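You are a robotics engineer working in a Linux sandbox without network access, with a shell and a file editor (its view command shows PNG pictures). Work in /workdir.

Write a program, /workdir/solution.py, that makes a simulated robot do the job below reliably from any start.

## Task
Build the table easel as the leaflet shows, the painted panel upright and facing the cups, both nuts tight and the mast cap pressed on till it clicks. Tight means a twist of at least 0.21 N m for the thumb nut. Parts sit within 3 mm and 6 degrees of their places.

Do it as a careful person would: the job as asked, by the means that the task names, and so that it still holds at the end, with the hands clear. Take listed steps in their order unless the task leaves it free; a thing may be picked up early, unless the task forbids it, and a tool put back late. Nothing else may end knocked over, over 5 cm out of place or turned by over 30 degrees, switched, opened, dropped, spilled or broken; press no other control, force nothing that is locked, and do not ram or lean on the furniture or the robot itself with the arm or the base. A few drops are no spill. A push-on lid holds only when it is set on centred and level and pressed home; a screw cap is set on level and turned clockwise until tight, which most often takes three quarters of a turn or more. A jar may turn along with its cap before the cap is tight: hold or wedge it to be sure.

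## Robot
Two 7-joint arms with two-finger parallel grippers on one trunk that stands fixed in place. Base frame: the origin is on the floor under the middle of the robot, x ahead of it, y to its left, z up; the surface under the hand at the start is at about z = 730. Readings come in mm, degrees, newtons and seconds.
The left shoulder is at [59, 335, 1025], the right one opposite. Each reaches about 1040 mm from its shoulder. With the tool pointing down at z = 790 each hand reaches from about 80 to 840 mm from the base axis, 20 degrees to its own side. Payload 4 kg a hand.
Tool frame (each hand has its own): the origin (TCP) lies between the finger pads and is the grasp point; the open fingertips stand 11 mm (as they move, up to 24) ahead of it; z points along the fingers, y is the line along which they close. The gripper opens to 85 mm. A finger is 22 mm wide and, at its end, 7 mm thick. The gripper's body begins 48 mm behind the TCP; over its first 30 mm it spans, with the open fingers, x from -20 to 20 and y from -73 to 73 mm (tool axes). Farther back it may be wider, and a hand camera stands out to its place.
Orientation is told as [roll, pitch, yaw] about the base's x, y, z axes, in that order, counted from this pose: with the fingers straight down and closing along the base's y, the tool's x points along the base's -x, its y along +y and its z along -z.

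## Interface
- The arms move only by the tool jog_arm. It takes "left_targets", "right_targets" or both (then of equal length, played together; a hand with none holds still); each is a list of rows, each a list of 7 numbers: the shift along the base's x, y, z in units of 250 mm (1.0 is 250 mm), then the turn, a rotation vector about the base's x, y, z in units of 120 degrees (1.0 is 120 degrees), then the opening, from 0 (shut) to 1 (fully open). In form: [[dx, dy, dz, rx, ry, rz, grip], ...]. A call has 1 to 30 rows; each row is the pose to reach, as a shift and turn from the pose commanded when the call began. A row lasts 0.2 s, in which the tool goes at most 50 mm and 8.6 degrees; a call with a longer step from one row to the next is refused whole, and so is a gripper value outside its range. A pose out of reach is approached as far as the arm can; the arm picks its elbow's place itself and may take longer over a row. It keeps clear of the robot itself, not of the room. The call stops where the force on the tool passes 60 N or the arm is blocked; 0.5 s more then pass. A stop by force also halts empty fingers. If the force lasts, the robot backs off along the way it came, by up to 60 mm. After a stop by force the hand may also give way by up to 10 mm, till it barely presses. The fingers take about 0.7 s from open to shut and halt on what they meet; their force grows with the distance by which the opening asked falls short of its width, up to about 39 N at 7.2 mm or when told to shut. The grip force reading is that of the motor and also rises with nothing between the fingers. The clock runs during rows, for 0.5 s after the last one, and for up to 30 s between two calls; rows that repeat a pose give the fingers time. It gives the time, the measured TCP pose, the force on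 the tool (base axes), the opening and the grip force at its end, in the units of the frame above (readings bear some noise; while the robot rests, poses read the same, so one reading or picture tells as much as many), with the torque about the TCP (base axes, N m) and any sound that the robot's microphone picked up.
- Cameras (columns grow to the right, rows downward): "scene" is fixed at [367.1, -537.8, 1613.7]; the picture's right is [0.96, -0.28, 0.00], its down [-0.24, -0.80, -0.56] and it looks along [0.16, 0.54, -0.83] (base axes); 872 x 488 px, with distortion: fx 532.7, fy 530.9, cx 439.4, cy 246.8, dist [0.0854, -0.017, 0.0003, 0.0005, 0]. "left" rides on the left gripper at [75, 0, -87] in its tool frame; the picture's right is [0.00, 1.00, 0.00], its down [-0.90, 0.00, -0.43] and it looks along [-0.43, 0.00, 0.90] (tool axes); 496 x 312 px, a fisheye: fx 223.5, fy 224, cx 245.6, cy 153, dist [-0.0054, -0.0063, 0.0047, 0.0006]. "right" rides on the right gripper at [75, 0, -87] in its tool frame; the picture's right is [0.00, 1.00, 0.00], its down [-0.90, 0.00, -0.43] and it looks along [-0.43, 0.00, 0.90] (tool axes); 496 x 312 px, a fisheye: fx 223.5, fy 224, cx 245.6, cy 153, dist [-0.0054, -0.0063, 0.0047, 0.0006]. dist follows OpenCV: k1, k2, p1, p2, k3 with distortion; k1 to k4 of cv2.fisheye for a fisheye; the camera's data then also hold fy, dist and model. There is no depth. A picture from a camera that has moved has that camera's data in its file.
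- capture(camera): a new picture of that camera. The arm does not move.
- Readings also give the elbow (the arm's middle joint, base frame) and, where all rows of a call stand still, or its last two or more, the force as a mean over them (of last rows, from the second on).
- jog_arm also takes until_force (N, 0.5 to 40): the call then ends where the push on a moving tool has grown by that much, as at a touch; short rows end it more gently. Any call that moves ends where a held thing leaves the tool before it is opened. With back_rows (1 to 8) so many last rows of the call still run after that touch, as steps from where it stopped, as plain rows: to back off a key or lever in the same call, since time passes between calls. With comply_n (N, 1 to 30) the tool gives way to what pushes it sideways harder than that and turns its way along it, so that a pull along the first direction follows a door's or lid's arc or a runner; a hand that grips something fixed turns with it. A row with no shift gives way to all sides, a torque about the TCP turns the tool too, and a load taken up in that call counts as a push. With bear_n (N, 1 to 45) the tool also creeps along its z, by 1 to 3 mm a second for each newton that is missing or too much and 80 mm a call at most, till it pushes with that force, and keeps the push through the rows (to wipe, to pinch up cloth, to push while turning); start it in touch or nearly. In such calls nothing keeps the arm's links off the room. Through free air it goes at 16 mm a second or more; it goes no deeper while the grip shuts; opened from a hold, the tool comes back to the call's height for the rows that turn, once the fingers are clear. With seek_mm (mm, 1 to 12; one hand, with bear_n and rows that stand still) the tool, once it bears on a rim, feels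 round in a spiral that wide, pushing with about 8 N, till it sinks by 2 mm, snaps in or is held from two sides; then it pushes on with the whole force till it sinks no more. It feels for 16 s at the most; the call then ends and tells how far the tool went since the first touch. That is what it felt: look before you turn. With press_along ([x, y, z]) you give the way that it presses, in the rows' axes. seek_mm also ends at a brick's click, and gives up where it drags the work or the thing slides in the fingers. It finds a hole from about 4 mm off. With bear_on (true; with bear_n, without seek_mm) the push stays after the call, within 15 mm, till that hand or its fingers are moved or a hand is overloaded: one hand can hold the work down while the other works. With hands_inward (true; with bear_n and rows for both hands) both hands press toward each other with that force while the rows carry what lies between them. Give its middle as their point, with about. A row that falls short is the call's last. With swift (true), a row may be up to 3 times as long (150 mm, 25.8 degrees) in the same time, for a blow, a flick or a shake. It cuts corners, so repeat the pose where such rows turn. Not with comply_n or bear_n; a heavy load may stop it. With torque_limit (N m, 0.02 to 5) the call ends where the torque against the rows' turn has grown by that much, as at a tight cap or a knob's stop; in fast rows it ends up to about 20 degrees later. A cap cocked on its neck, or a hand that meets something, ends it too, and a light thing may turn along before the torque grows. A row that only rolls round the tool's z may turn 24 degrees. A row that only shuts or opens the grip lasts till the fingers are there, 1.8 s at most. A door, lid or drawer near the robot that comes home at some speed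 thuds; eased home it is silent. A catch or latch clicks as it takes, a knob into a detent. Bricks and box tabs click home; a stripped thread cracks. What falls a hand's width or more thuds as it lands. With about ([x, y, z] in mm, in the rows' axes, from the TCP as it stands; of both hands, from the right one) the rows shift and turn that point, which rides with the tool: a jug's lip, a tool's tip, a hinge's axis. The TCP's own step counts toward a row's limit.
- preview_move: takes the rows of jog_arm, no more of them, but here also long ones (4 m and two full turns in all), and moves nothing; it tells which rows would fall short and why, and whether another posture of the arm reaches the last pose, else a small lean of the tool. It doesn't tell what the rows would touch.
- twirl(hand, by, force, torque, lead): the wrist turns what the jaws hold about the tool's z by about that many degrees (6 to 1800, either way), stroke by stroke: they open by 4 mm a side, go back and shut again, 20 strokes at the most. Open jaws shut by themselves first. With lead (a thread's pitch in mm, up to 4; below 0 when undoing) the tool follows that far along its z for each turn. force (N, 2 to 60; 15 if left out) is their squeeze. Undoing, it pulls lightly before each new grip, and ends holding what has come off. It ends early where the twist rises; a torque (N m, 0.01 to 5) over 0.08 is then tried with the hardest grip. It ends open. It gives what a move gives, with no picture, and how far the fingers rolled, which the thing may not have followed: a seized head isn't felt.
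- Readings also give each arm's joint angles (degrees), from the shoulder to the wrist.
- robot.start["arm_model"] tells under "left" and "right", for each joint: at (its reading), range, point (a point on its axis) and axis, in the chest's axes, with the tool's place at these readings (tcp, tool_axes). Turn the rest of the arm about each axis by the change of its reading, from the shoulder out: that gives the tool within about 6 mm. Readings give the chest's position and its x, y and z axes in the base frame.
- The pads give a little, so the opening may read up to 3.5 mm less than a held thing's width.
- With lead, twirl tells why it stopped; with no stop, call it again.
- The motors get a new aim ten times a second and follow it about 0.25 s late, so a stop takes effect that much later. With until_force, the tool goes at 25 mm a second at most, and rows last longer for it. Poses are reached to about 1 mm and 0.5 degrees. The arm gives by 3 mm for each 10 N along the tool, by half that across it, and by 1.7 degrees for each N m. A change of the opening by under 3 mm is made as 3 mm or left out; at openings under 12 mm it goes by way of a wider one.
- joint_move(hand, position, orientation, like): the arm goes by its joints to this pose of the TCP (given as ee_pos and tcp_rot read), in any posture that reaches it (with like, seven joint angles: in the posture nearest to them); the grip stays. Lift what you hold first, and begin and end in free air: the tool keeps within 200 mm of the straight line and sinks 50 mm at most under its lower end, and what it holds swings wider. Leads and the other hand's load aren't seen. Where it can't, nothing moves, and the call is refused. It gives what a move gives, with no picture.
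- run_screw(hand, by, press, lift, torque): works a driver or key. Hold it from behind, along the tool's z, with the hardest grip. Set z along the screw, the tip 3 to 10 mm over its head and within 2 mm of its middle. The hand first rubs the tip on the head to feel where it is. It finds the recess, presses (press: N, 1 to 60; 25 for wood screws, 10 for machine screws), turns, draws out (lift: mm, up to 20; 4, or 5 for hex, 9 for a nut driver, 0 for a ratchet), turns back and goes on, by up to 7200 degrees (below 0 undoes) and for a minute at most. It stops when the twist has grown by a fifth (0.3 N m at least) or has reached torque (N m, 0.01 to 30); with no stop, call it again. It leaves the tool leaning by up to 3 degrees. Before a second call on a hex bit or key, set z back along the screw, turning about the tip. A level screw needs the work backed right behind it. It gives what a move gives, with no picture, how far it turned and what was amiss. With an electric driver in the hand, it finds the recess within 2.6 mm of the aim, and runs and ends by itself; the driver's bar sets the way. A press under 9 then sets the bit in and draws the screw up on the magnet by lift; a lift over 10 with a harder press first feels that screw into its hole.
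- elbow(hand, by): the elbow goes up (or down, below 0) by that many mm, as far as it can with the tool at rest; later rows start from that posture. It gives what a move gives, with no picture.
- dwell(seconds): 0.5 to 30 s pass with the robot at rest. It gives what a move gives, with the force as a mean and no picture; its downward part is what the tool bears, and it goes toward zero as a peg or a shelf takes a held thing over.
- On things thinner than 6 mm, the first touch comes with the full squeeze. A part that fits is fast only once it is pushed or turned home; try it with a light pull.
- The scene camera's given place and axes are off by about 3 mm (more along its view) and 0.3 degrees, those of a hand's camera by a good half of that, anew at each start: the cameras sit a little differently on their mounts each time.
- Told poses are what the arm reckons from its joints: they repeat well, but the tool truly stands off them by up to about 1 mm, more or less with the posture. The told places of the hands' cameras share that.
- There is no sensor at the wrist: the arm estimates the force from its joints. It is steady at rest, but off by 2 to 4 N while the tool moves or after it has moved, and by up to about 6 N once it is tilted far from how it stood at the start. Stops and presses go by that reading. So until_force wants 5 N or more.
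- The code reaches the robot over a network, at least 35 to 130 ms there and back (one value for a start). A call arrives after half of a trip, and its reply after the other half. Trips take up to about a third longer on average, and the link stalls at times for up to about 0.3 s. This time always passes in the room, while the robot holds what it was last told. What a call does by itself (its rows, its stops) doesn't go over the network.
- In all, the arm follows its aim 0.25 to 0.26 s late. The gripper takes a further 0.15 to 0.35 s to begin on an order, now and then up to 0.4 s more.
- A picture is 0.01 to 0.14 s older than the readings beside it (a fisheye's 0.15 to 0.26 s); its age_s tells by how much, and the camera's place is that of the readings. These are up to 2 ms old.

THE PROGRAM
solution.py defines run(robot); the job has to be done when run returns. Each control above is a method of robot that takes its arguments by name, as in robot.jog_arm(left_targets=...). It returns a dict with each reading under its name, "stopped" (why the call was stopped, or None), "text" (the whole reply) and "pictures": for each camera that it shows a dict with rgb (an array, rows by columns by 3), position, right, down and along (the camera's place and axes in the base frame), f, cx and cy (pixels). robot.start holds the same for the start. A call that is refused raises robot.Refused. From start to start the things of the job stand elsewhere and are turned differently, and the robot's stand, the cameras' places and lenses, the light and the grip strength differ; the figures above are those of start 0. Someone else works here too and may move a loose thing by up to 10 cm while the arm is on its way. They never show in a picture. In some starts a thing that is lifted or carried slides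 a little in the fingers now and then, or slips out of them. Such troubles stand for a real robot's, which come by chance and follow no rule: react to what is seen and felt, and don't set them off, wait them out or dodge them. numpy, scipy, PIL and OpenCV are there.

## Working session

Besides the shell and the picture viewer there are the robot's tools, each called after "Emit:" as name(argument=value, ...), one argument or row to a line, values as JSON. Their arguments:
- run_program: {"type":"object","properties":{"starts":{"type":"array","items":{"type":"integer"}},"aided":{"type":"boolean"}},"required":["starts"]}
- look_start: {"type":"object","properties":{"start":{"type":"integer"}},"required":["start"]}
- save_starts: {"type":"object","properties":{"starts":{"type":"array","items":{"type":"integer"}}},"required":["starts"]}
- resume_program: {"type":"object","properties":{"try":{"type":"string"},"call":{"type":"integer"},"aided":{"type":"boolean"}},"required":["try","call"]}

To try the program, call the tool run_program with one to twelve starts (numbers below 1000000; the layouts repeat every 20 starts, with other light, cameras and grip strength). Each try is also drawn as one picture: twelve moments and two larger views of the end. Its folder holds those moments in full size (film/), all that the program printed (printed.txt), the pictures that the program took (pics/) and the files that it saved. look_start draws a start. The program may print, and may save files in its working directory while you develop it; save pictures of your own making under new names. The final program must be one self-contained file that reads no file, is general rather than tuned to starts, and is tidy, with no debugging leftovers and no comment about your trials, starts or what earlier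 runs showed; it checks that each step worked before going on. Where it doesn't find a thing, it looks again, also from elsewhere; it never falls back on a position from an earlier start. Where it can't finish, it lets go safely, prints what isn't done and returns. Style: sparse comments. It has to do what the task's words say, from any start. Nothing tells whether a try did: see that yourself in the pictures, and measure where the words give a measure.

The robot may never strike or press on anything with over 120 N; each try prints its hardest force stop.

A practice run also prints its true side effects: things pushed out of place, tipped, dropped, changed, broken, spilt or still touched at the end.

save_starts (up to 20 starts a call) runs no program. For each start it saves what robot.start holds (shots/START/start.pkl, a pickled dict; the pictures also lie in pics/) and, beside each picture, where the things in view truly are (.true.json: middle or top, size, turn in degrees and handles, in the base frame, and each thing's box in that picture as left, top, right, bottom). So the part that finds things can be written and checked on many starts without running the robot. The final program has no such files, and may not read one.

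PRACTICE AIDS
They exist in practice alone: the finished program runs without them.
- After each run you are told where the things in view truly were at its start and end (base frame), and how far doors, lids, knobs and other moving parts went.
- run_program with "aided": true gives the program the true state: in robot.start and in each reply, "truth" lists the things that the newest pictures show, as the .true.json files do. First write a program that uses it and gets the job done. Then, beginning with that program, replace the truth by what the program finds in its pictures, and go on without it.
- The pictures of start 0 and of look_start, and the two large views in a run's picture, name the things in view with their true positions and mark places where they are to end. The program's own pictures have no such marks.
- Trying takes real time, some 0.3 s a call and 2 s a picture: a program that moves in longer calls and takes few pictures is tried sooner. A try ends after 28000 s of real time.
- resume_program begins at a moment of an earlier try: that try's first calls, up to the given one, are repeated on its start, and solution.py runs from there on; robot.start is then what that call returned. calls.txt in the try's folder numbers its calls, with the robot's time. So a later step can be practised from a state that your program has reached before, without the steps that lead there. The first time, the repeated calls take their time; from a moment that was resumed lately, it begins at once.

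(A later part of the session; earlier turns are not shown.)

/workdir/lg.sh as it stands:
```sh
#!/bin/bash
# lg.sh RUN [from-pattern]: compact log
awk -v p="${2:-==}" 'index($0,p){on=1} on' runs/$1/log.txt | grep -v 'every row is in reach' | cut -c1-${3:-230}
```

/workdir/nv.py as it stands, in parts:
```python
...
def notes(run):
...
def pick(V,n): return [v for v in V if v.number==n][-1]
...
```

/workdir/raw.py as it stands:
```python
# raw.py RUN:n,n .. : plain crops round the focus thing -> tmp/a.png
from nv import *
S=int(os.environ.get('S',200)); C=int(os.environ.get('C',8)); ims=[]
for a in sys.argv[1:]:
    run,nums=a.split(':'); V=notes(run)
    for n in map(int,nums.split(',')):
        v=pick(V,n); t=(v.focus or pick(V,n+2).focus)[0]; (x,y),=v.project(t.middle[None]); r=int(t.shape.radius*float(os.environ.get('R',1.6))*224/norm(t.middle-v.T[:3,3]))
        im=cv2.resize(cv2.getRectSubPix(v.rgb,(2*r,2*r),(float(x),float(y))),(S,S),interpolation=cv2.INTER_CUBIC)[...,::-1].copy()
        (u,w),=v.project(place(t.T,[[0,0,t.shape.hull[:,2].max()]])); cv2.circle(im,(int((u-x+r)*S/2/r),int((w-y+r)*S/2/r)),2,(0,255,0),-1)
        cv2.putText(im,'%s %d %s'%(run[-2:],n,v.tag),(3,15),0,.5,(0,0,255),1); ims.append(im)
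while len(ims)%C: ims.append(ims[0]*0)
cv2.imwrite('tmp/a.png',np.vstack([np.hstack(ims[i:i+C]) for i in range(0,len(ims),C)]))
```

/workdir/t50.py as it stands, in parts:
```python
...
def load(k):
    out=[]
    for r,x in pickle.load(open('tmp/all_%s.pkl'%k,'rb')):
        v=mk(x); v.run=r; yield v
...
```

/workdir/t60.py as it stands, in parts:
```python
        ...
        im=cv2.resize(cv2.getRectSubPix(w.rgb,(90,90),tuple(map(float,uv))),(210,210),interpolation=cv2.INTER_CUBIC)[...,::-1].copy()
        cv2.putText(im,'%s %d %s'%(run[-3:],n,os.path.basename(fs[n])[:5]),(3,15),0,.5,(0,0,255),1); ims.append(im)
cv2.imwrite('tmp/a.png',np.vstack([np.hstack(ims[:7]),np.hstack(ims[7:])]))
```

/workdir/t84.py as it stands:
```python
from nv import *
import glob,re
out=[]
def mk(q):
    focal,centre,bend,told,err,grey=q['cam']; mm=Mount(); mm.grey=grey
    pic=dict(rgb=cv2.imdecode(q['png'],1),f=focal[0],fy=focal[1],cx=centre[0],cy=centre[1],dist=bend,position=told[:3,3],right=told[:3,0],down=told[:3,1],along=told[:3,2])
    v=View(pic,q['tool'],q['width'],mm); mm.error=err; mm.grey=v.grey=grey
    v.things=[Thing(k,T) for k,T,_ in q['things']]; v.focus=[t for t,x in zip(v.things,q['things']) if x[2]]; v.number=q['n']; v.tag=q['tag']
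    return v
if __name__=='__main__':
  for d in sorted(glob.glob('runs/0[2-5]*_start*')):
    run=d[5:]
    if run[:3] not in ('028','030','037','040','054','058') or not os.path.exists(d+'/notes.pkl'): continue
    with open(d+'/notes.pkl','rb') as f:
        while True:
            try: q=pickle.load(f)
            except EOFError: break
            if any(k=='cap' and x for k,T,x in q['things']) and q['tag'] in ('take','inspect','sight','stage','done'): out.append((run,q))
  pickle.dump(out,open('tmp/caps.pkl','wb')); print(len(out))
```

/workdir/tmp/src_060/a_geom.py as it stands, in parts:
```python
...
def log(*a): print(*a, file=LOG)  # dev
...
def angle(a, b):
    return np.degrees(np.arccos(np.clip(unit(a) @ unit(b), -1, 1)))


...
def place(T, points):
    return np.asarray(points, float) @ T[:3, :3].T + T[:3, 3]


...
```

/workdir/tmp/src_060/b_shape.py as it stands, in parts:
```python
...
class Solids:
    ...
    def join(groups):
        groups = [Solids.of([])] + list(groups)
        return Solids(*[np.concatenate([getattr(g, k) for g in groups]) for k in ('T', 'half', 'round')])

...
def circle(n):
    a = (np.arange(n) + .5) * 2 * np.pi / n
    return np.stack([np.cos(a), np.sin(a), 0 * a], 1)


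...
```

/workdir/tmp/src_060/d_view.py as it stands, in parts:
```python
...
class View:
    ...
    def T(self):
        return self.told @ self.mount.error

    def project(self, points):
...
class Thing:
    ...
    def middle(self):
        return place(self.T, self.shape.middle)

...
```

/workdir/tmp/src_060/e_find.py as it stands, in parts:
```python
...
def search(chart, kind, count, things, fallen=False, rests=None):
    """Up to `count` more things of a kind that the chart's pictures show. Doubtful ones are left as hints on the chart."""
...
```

View /workdir/tmp/a.png

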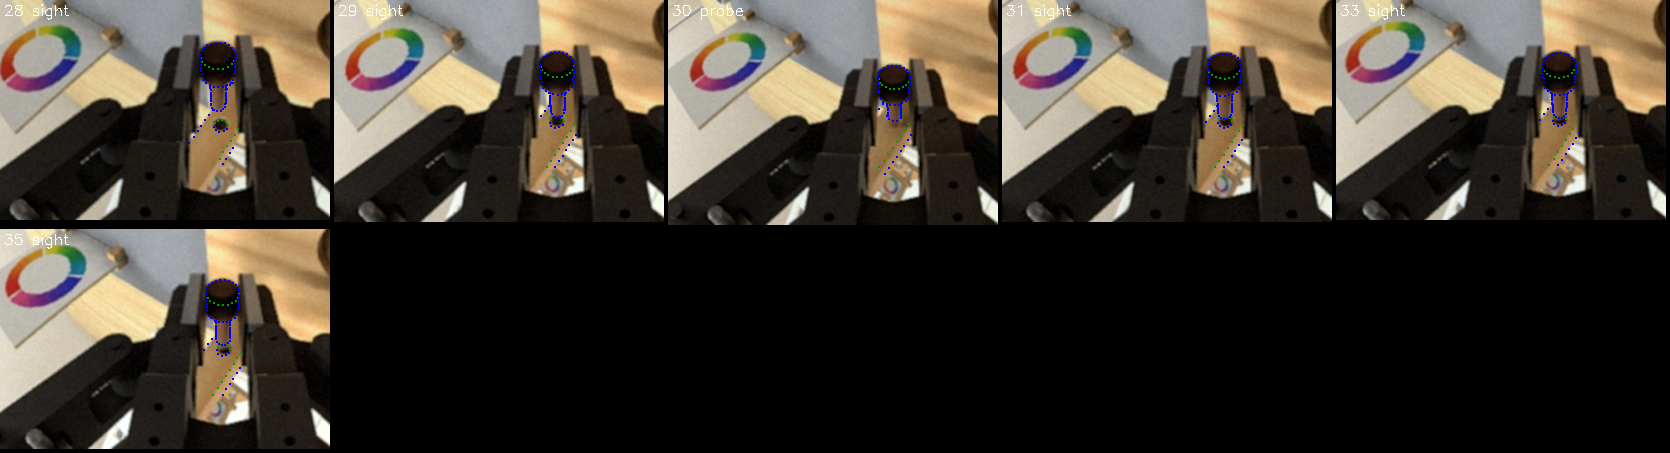

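View /workdir/tmp/b.png

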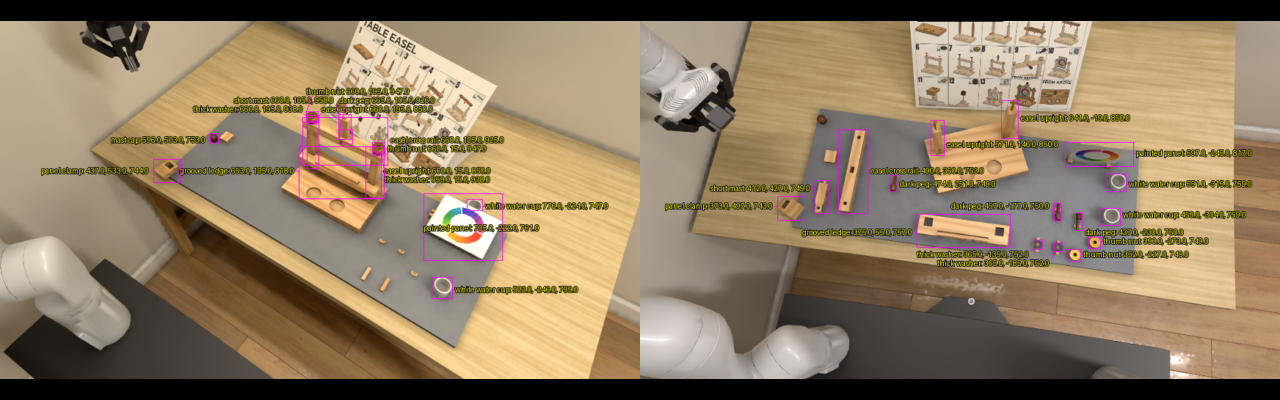

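```bash
cd /workdir; bash lg.sh 060_start176 "1783 review" 150 | grep -v "   miss\|unwound\|slip?" | awk '/caught/{printf "%s ", $2; next} /sight/{next} {print}' | head -14; S=170 C=9 python raw.py 060_start176:115,116,119,128,131,133,143,146,158,161,168,173,176 ; python - <<'E'
import glob,re,collections
R=[]
for d in sorted(glob.glob('/workdir/runs/0[2-6]*_start*')):
    if d.split('/')[-1][:3] not in ('028','030','037','040','054','058','059','060'): continue
    k=None
    for l in open(d+'/log.txt'):
        if l.startswith('== '): k=l.split(' t=')[0][3:]
        if 'peg' in (k or ''):
            if l.startswith('plan'): R.append([d.split('/')[-1].replace('_start',':'),k,re.findall(r'z\[[^\]]*\]',l)[-1],None,[]])
            if l.startswith('   grip') and R and R[-1][3] is None: R[-1][3]=float(l.split()[1])
            m=re.search(r'depth (\S+)/(\S+) yield (\S+)',l)
            if m: R[-1][4].append((float(m[1]),float(m[3])))
print(len(R),collections.Counter((r[3],len(r[4])>2) for r in R if r[1]!="('peg', 0)"))
for r in R:
    if len(r[4])>2 and r[0]!='060:186': print(*r[:4],' '.join('%.0f/%.0f'%x for x in r[4]))
E
```

```text
1783 review #[174, 175] base m0.66 upright m0.00 upright m0.53 peg m0.00 peg m0.00 ledge m0.69 rail m0.69 washer m0.00 washer m0.00 nut m0.00 nut m0.6
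plan ('cap', 0) left w21 [0. 0. 7.] c19.0 (z[ 0.2 -0.2 -1. ] x[-0.9  0.3 -0.3] s438) (z[ 0.3 -0.1 -1. ] x[-0.9  0.2 -0.3] s651) [35 35]
1787 take #[176] cap m0.78 [-1.5  0.5 -0.2  2.4 -0.8 -0. ]
   grip 22.0 21 [-0.29 -0.43 -0.34  0.08 -0.    0.01] [-0.29 -0.33 -0.44]
-3.6 -3.6 -3.4 -3.3 -3.4 -3.6 -3.4 -3.3 -3.5 -3.3 -2.9 -3.0 -3.0 -3.1    home False left 4.5 off [-2.  -0.2  0. ] [ 0.6 -1.1  4.3] [ 0.1  -0.18  0.1 ]
   heard snap
   pushed 3.438972514273024 [ 0.  -0.5 10. ]
1908 done #[185] cap m0.42 [ 1.5 -1.   0.1  0.   0.   0.1]
   reseat left [ 0.89 -0.   -0.46] False [ 0.17 -0.02 -0.17] [-8.2 -3.1 -1. ]
1926 reseated #[186, 187] peg m0.19
   risen 0 [ 575.   16. 1170.] [  55.   14.    3.   99. -107.  -47.   83.]
   reseat left [ 0.89 -0.   -0.46] False [ 0.12 -0.58 -0.39] [-6.9 -2.6 -1.8]
   STOP stopped in row 3 (left hand): the held thing left the tool; the commanded pose is now the measured one []
1955 reseated #[188, 189] peg m0.07
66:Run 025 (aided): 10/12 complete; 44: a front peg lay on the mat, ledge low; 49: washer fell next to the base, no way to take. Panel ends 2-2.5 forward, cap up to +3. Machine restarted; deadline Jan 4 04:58
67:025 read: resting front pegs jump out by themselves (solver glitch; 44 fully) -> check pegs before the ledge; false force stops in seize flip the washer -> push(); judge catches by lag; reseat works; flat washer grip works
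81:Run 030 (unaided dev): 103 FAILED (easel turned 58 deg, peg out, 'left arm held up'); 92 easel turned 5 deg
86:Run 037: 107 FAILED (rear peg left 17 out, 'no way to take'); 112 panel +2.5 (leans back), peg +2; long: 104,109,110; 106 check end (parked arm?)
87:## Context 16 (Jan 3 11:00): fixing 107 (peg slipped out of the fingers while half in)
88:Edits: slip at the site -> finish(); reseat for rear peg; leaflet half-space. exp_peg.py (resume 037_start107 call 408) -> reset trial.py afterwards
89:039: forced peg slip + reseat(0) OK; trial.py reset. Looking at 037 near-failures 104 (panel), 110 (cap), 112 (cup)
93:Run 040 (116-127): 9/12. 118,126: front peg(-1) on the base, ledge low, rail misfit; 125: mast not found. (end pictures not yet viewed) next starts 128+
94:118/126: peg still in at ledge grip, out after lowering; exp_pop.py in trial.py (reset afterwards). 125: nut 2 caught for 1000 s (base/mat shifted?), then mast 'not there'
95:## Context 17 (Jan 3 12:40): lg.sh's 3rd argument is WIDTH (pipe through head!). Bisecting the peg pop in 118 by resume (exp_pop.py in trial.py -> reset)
294 Counter({(16.0, False): 77, (15.9, False): 39, (16.1, False): 39, (15.8, False): 11, (15.6, False): 10, (16.0, True): 6, (15.7, False): 5, (15.5, False): 3, (0.0, False): 2, (15.8, True): 2, (15.9, True): 1, (16.1, True): 1, (15.6, True): 1, (15.7, True): 1})
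028:80 ('peg', 0) z[ 0.1  0.5 -0.9] 15.5 5/5 6/4 9/8 3/1 10/3 14/8 9/4 14/15
028:90 ('peg', -1) z[ 0.3  0.5 -0.8] 16.0 11/-0 20/0 30/0
030:101 ('peg', -1) z[ 0.3 -0.5 -0.8] 15.9 3/-1 11/-1 30/-1
030:92 ('peg', 1) z[ 0.3  0.5 -0.8] 16.1 11/-0 26/2 3/-0 11/-0 17/1 21/6 11/-0 20/2 28/5 11/-1 21/2 31/4 10/-0 31/-0
037:115 ('peg', 0) z[-0.   0.5 -0.9] 15.5 9/8 8/7 12/0 17/-0
040:119 ('peg', -1) z[ 0.3  0.5 -0.8] 16.0 4/0 12/1 31/3
040:120 ('peg', 0) z[ 0.1  0.5 -0.9] 15.6 7/6 6/5 9/8 6/6 9/8
040:123 ('peg', 1) z[ 0.3  0.5 -0.8] 16.0 4/-0 11/-0 31/0
040:124 ('peg', 1) z[ 0.3 -0.5 -0.8] 15.6 2/1 11/0 31/0
040:125 ('peg', 1) z[ 0.3  0.5 -0.8] 16.0 11/1 20/2 4/1 11/1 23/1 31/2
040:127 ('peg', 1) z[ 0.3  0.5 -0.8] 16.0 5/2 10/2 31/2
054:135 ('peg', 0) z[ 0.1  0.5 -0.9] 15.7 9/6 6/4 10/7 9/7 9/7
058:152 ('peg', 0) z[ 0.1  0.  -1. ] 15.5 6/6 11/2 16/3
058:159 ('peg', -1) z[ 0.3  0.5 -0.8] 15.8 11/-0 17/2 10/-0 21/0 28/0
059:164 ('peg', 0) z[-0.1 -0.  -1. ] 15.1 7/6 7/0 16/2
060:182 ('peg', 1) z[ 0.3  0.5 -0.8] 15.8 4/0 11/0 31/0
```

View /workdir/tmp/a.png

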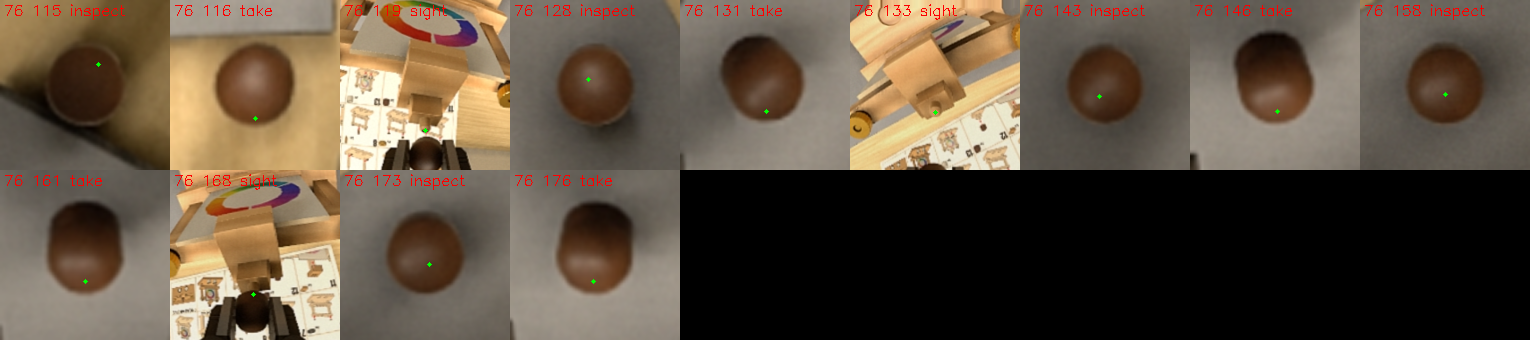

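```bash
cd /workdir; cat > t90.py <<'E'
from nv import *
ims=[]; S=210
for run,nums in (('060_start186',(28,29,30,31,32,34,36,38,47,48,63,64,81,82)),('059_start166',())):
    V=notes(run)
    if not nums: nums=[v.number for v in V if v.tag in('sight','probe') and v.focus[0].kind=='peg'][1:3]
    for n in nums:
        v=pick(V,n); t=[x for x in v.focus if x.kind=='peg'][0]; (x,y),=v.project(place(t.T,[[0,0,24]])); r=26
        im=cv2.resize(cv2.getRectSubPix(v.rgb,(2*r,2*r),(float(x),float(y))),(S,S),interpolation=cv2.INTER_CUBIC)[...,::-1].copy()
        im=(255*(im/255)**.6).astype(np.uint8)
        for g in v.focus:
            pts=place(g.T,[[0,0,26.2]]) if g is t else place(g.T,[[-10,0,32]])
            (u,w),=v.project(pts); cv2.circle(im,(int((u-x+r)*S/2/r),int((w-y+r)*S/2/r)),2,(0,255,0) if g is t else (0,0,255),-1)
        cv2.putText(im,'%s %d %s'%(run[-3:],n,v.tag),(3,15),0,.5,(0,255,255),1); ims.append(im)
C=8
while len(ims)%C: ims.append(ims[0]*0)
cv2.imwrite('tmp/b.png',np.vstack([np.hstack(ims[i:i+C]) for i in range(0,len(ims),C)]))
E
python t90.py
```

```text
(no output)
```

View /workdir/tmp/b.png

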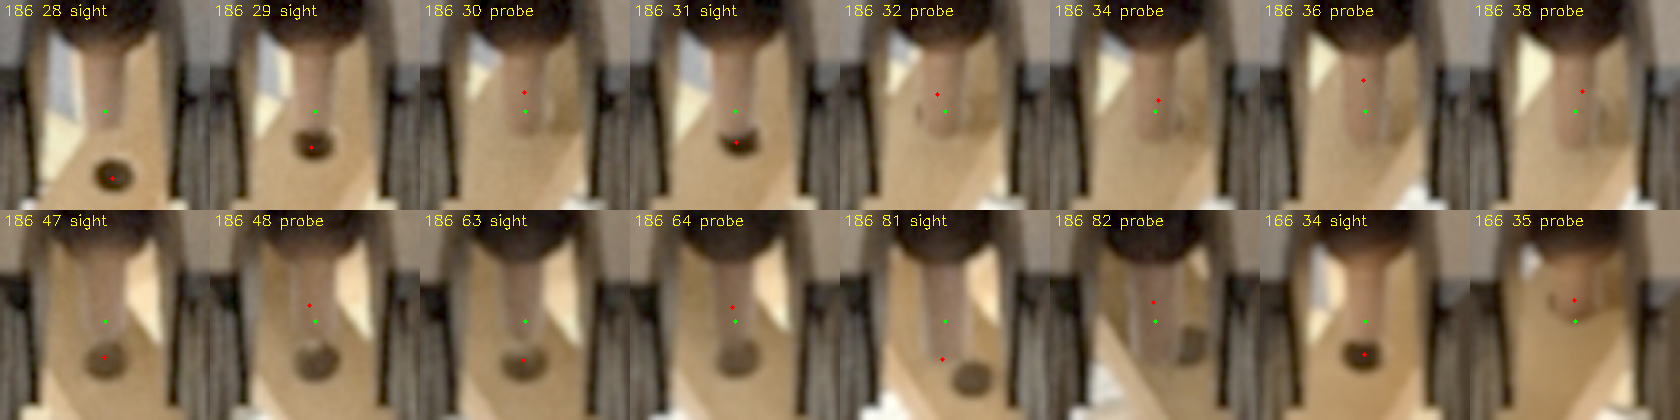

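```bash
cd /workdir; cat > t91.py <<'E'
from t84 import *
for run in ('060_start176',):
  with open('runs/%s/notes.pkl'%run,'rb') as f:
    while True:
        try: q=pickle.load(f)
        except EOFError: break
        c=[T for k,T,x in q['things'] if k=='cap' and (x or q['n']==114)]
        if c and q['tag'] in ('take','inspect','done'): t=Thing('cap',c[0]); print(q['n'],q['tag'],t.middle,t.T[:3,2],round(angle(t.T[:3,2],Z)))
D=pickle.load(open('tmp/caps.pkl','rb'))
print([(run[9:],round(Thing('cap',T).middle[2],1),round(angle(T[:3,2],Z))) for run,q in D if q['tag']=='take' for k,T,x in q['things'] if x and not (T[2,2]>.9999 and min(abs(T[2,3]-742),abs(T[2,3]-730))<1)])
E
python t91.py | sed 's/np.float64//g'; cat exp_sidle.py; cat devrun.py; grep -n "capture" runs/060_start186/calls.txt | sed -n 27,31p
```

```text
114 done [497.73 549.56 741.  ] [ 0. -0.  1.] 0
115 inspect [497.77 549.05 741.98] [-0.06  0.72  0.69] 47
116 take [497.78 548.86 741.99] [-0.06  0.73  0.69] 47
128 inspect [505.73  58.73 757.63] [-0.03 -0.38  0.93] 22
131 take [504.32  60.24 757.47] [-0.01 -0.36  0.93] 21
143 inspect [506.99  62.75 758.4 ] [-0.1  -0.13  0.99] 10
146 take [504.23  62.64 758.07] [-0.07 -0.08  0.99] 6
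158 inspect [505.46  64.31 758.16] [0. 0. 1.] 0
161 take [503.03  65.07 757.81] [0. 0. 1.] 0
173 inspect [505.99  64.27 756.99] [0.04 0.08 1.  ] 5
176 take [504.49  64.72 756.79] [0.02 0.04 1.  ] 3
185 done [ 689.94  105.28 1002.88] [0.01 0.01 1.  ] 1
[('81', 753.6, 1), ('83', 741.9, 93), ('84', 754.1, 4), ('86', 755.0, 3), ('87', 741.0, 94), ('88', 753.9, 10), ('88', 752.3, 90), ('90', 740.6, 90), ('101', 753.0, 3), ('103', 740.6, 90), ('92', 740.6, 90), ('93', 740.6, 90), ('95', 756.2, 3), ('98', 754.3, 2), ('99', 753.1, 2), ('105', 755.1, 9), ('106', 754.0, 10), ('109', 754.1, 5), ('110', 740.5, 90), ('110', 761.0, 3), ('110', 761.1, 3), ('110', 763.1, 12), ('110', 752.3, 90), ('112', 740.6, 90), ('113', 740.5, 90), ('116', 742.8, 11), ('119', 753.0, 3), ('121', 753.2, 3), ('123', 740.6, 90), ('124', 754.2, 5), ('127', 740.4, 90), ('128', 754.5, 3), ('129', 753.3, 9), ('130', 741.8, 80), ('132', 740.7, 90), ('133', 740.8, 90), ('134', 754.7, 3), ('136', 741.6, 48), ('137', 754.0, 5), ('138', 754.0, 9), ('139', 755.5, 3), ('152', 740.6, 90), ('152', 740.8, 180), ('152', 740.8, 93), ('152', 744.3, 66), ('152', 744.7, 59), ('152', 745.7, 59), ('158', 754.6, 5), ('159', 754.7, 2), ('161', 754.9, 6), ('163', 740.5, 90)]
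import pickle
_init0=Builder.__init__
class _P:
    def __init__(s,r,st): s._r=r; s.start=st
    def __getattr__(s,k): return getattr(s._r,k)
def _init(s,robot):
    _init0(s,_P(robot,pickle.load(open('/workdir/shots/147/start.pkl','rb'))))
    _load(s,'/workdir/runs/054_start133/states.pkl',('cup',1)); s.read(robot.start)
    cup=s.loose('cup')[0]; cup.T=s.site('cup',1).final; s.fitted['cup',1]=cup
    for a in s.arms: a.aim,a.grip,a.trail,a.mount=a.at,max(a.opening,3),[a.at],Mount()
Builder.__init__=_init
def _b(s):
    log('t0',[np.degrees(a.q).round() for a in s.arms])
    s.park(s.arms[1]); s.review()
Builder.build=_b
# exec'd at the beginning of run() in dev builds: state dumps, tracebacks
import pickle as _pk, traceback as _tb, time as _tm, resource as _rs
_START={485.8:0,510.0:1,478.2:2,537.3:3,444.1:4,489.9:5,482.6:6,493.1:7,509.9:8,453.8:9,454.6:10,449.4:11,433.2:12,487.6:13,523.0:14,486.1:15,501.3:16,517.5:18,483.2:19}
def _dump(b,tag):
    st=dict(t=b.reply['t'],things=[(t.kind,t.T,t.checked,t.fallen) for t in b.things],fitted={k:b.things.index(t) for k,t in b.fitted.items() if t in b.things},
        arms=[(a.aim,a.grip,a.mount.error,a.mount.greys,a.mount.patch) for a in b.arms],shots=getattr(b,'shots',-1))
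    with open('states.pkl','ab') as f: _pk.dump((tag,st),f)
def _load(b,path,tag):
    with open(path,'rb') as f:
        while True:
            k,st=_pk.load(f)
            if k==tag: break
    b.things=[]
    for kind,T,c,fa in st['things']:
        t=Thing(kind,T); t.checked,t.fallen=c,fa; b.things.append(t)
    b.fitted={k:b.things[i] for k,i in st['fitted'].items()}; b.mat,b.base=b.things[:2]
    for a,(aim,g,e,grey,patch) in zip(b.arms,st['arms']): a.aim,a.grip,a.mount.error,a.mount.greys,a.mount.patch=aim,g,e,(grey if isinstance(grey,list) else [grey]*6),patch
    b.shots=st['shots']
_fit0=Builder.fit
def _fit(s,step):
    _dump(s,step); log('== %s t=%.1f cpu=%.0f mem=%d'%(step,s.reply['t'],_tm.process_time(),_rs.getrusage(0).ru_maxrss/1024)); return _fit0(s,step)
Builder.fit=_fit
_build0=Builder.build
def _build(s):
    try: return _build0(s)
    except Failed: raise
    except Exception: log(_tb.format_exc()); raise Failed('crash')
Builder.build=_build
82:82 161.1 s capture
86:86 166.3 s capture
90:90 169.2 s capture
92:92 170.9 s capture
95:95 174.7 s capture
```

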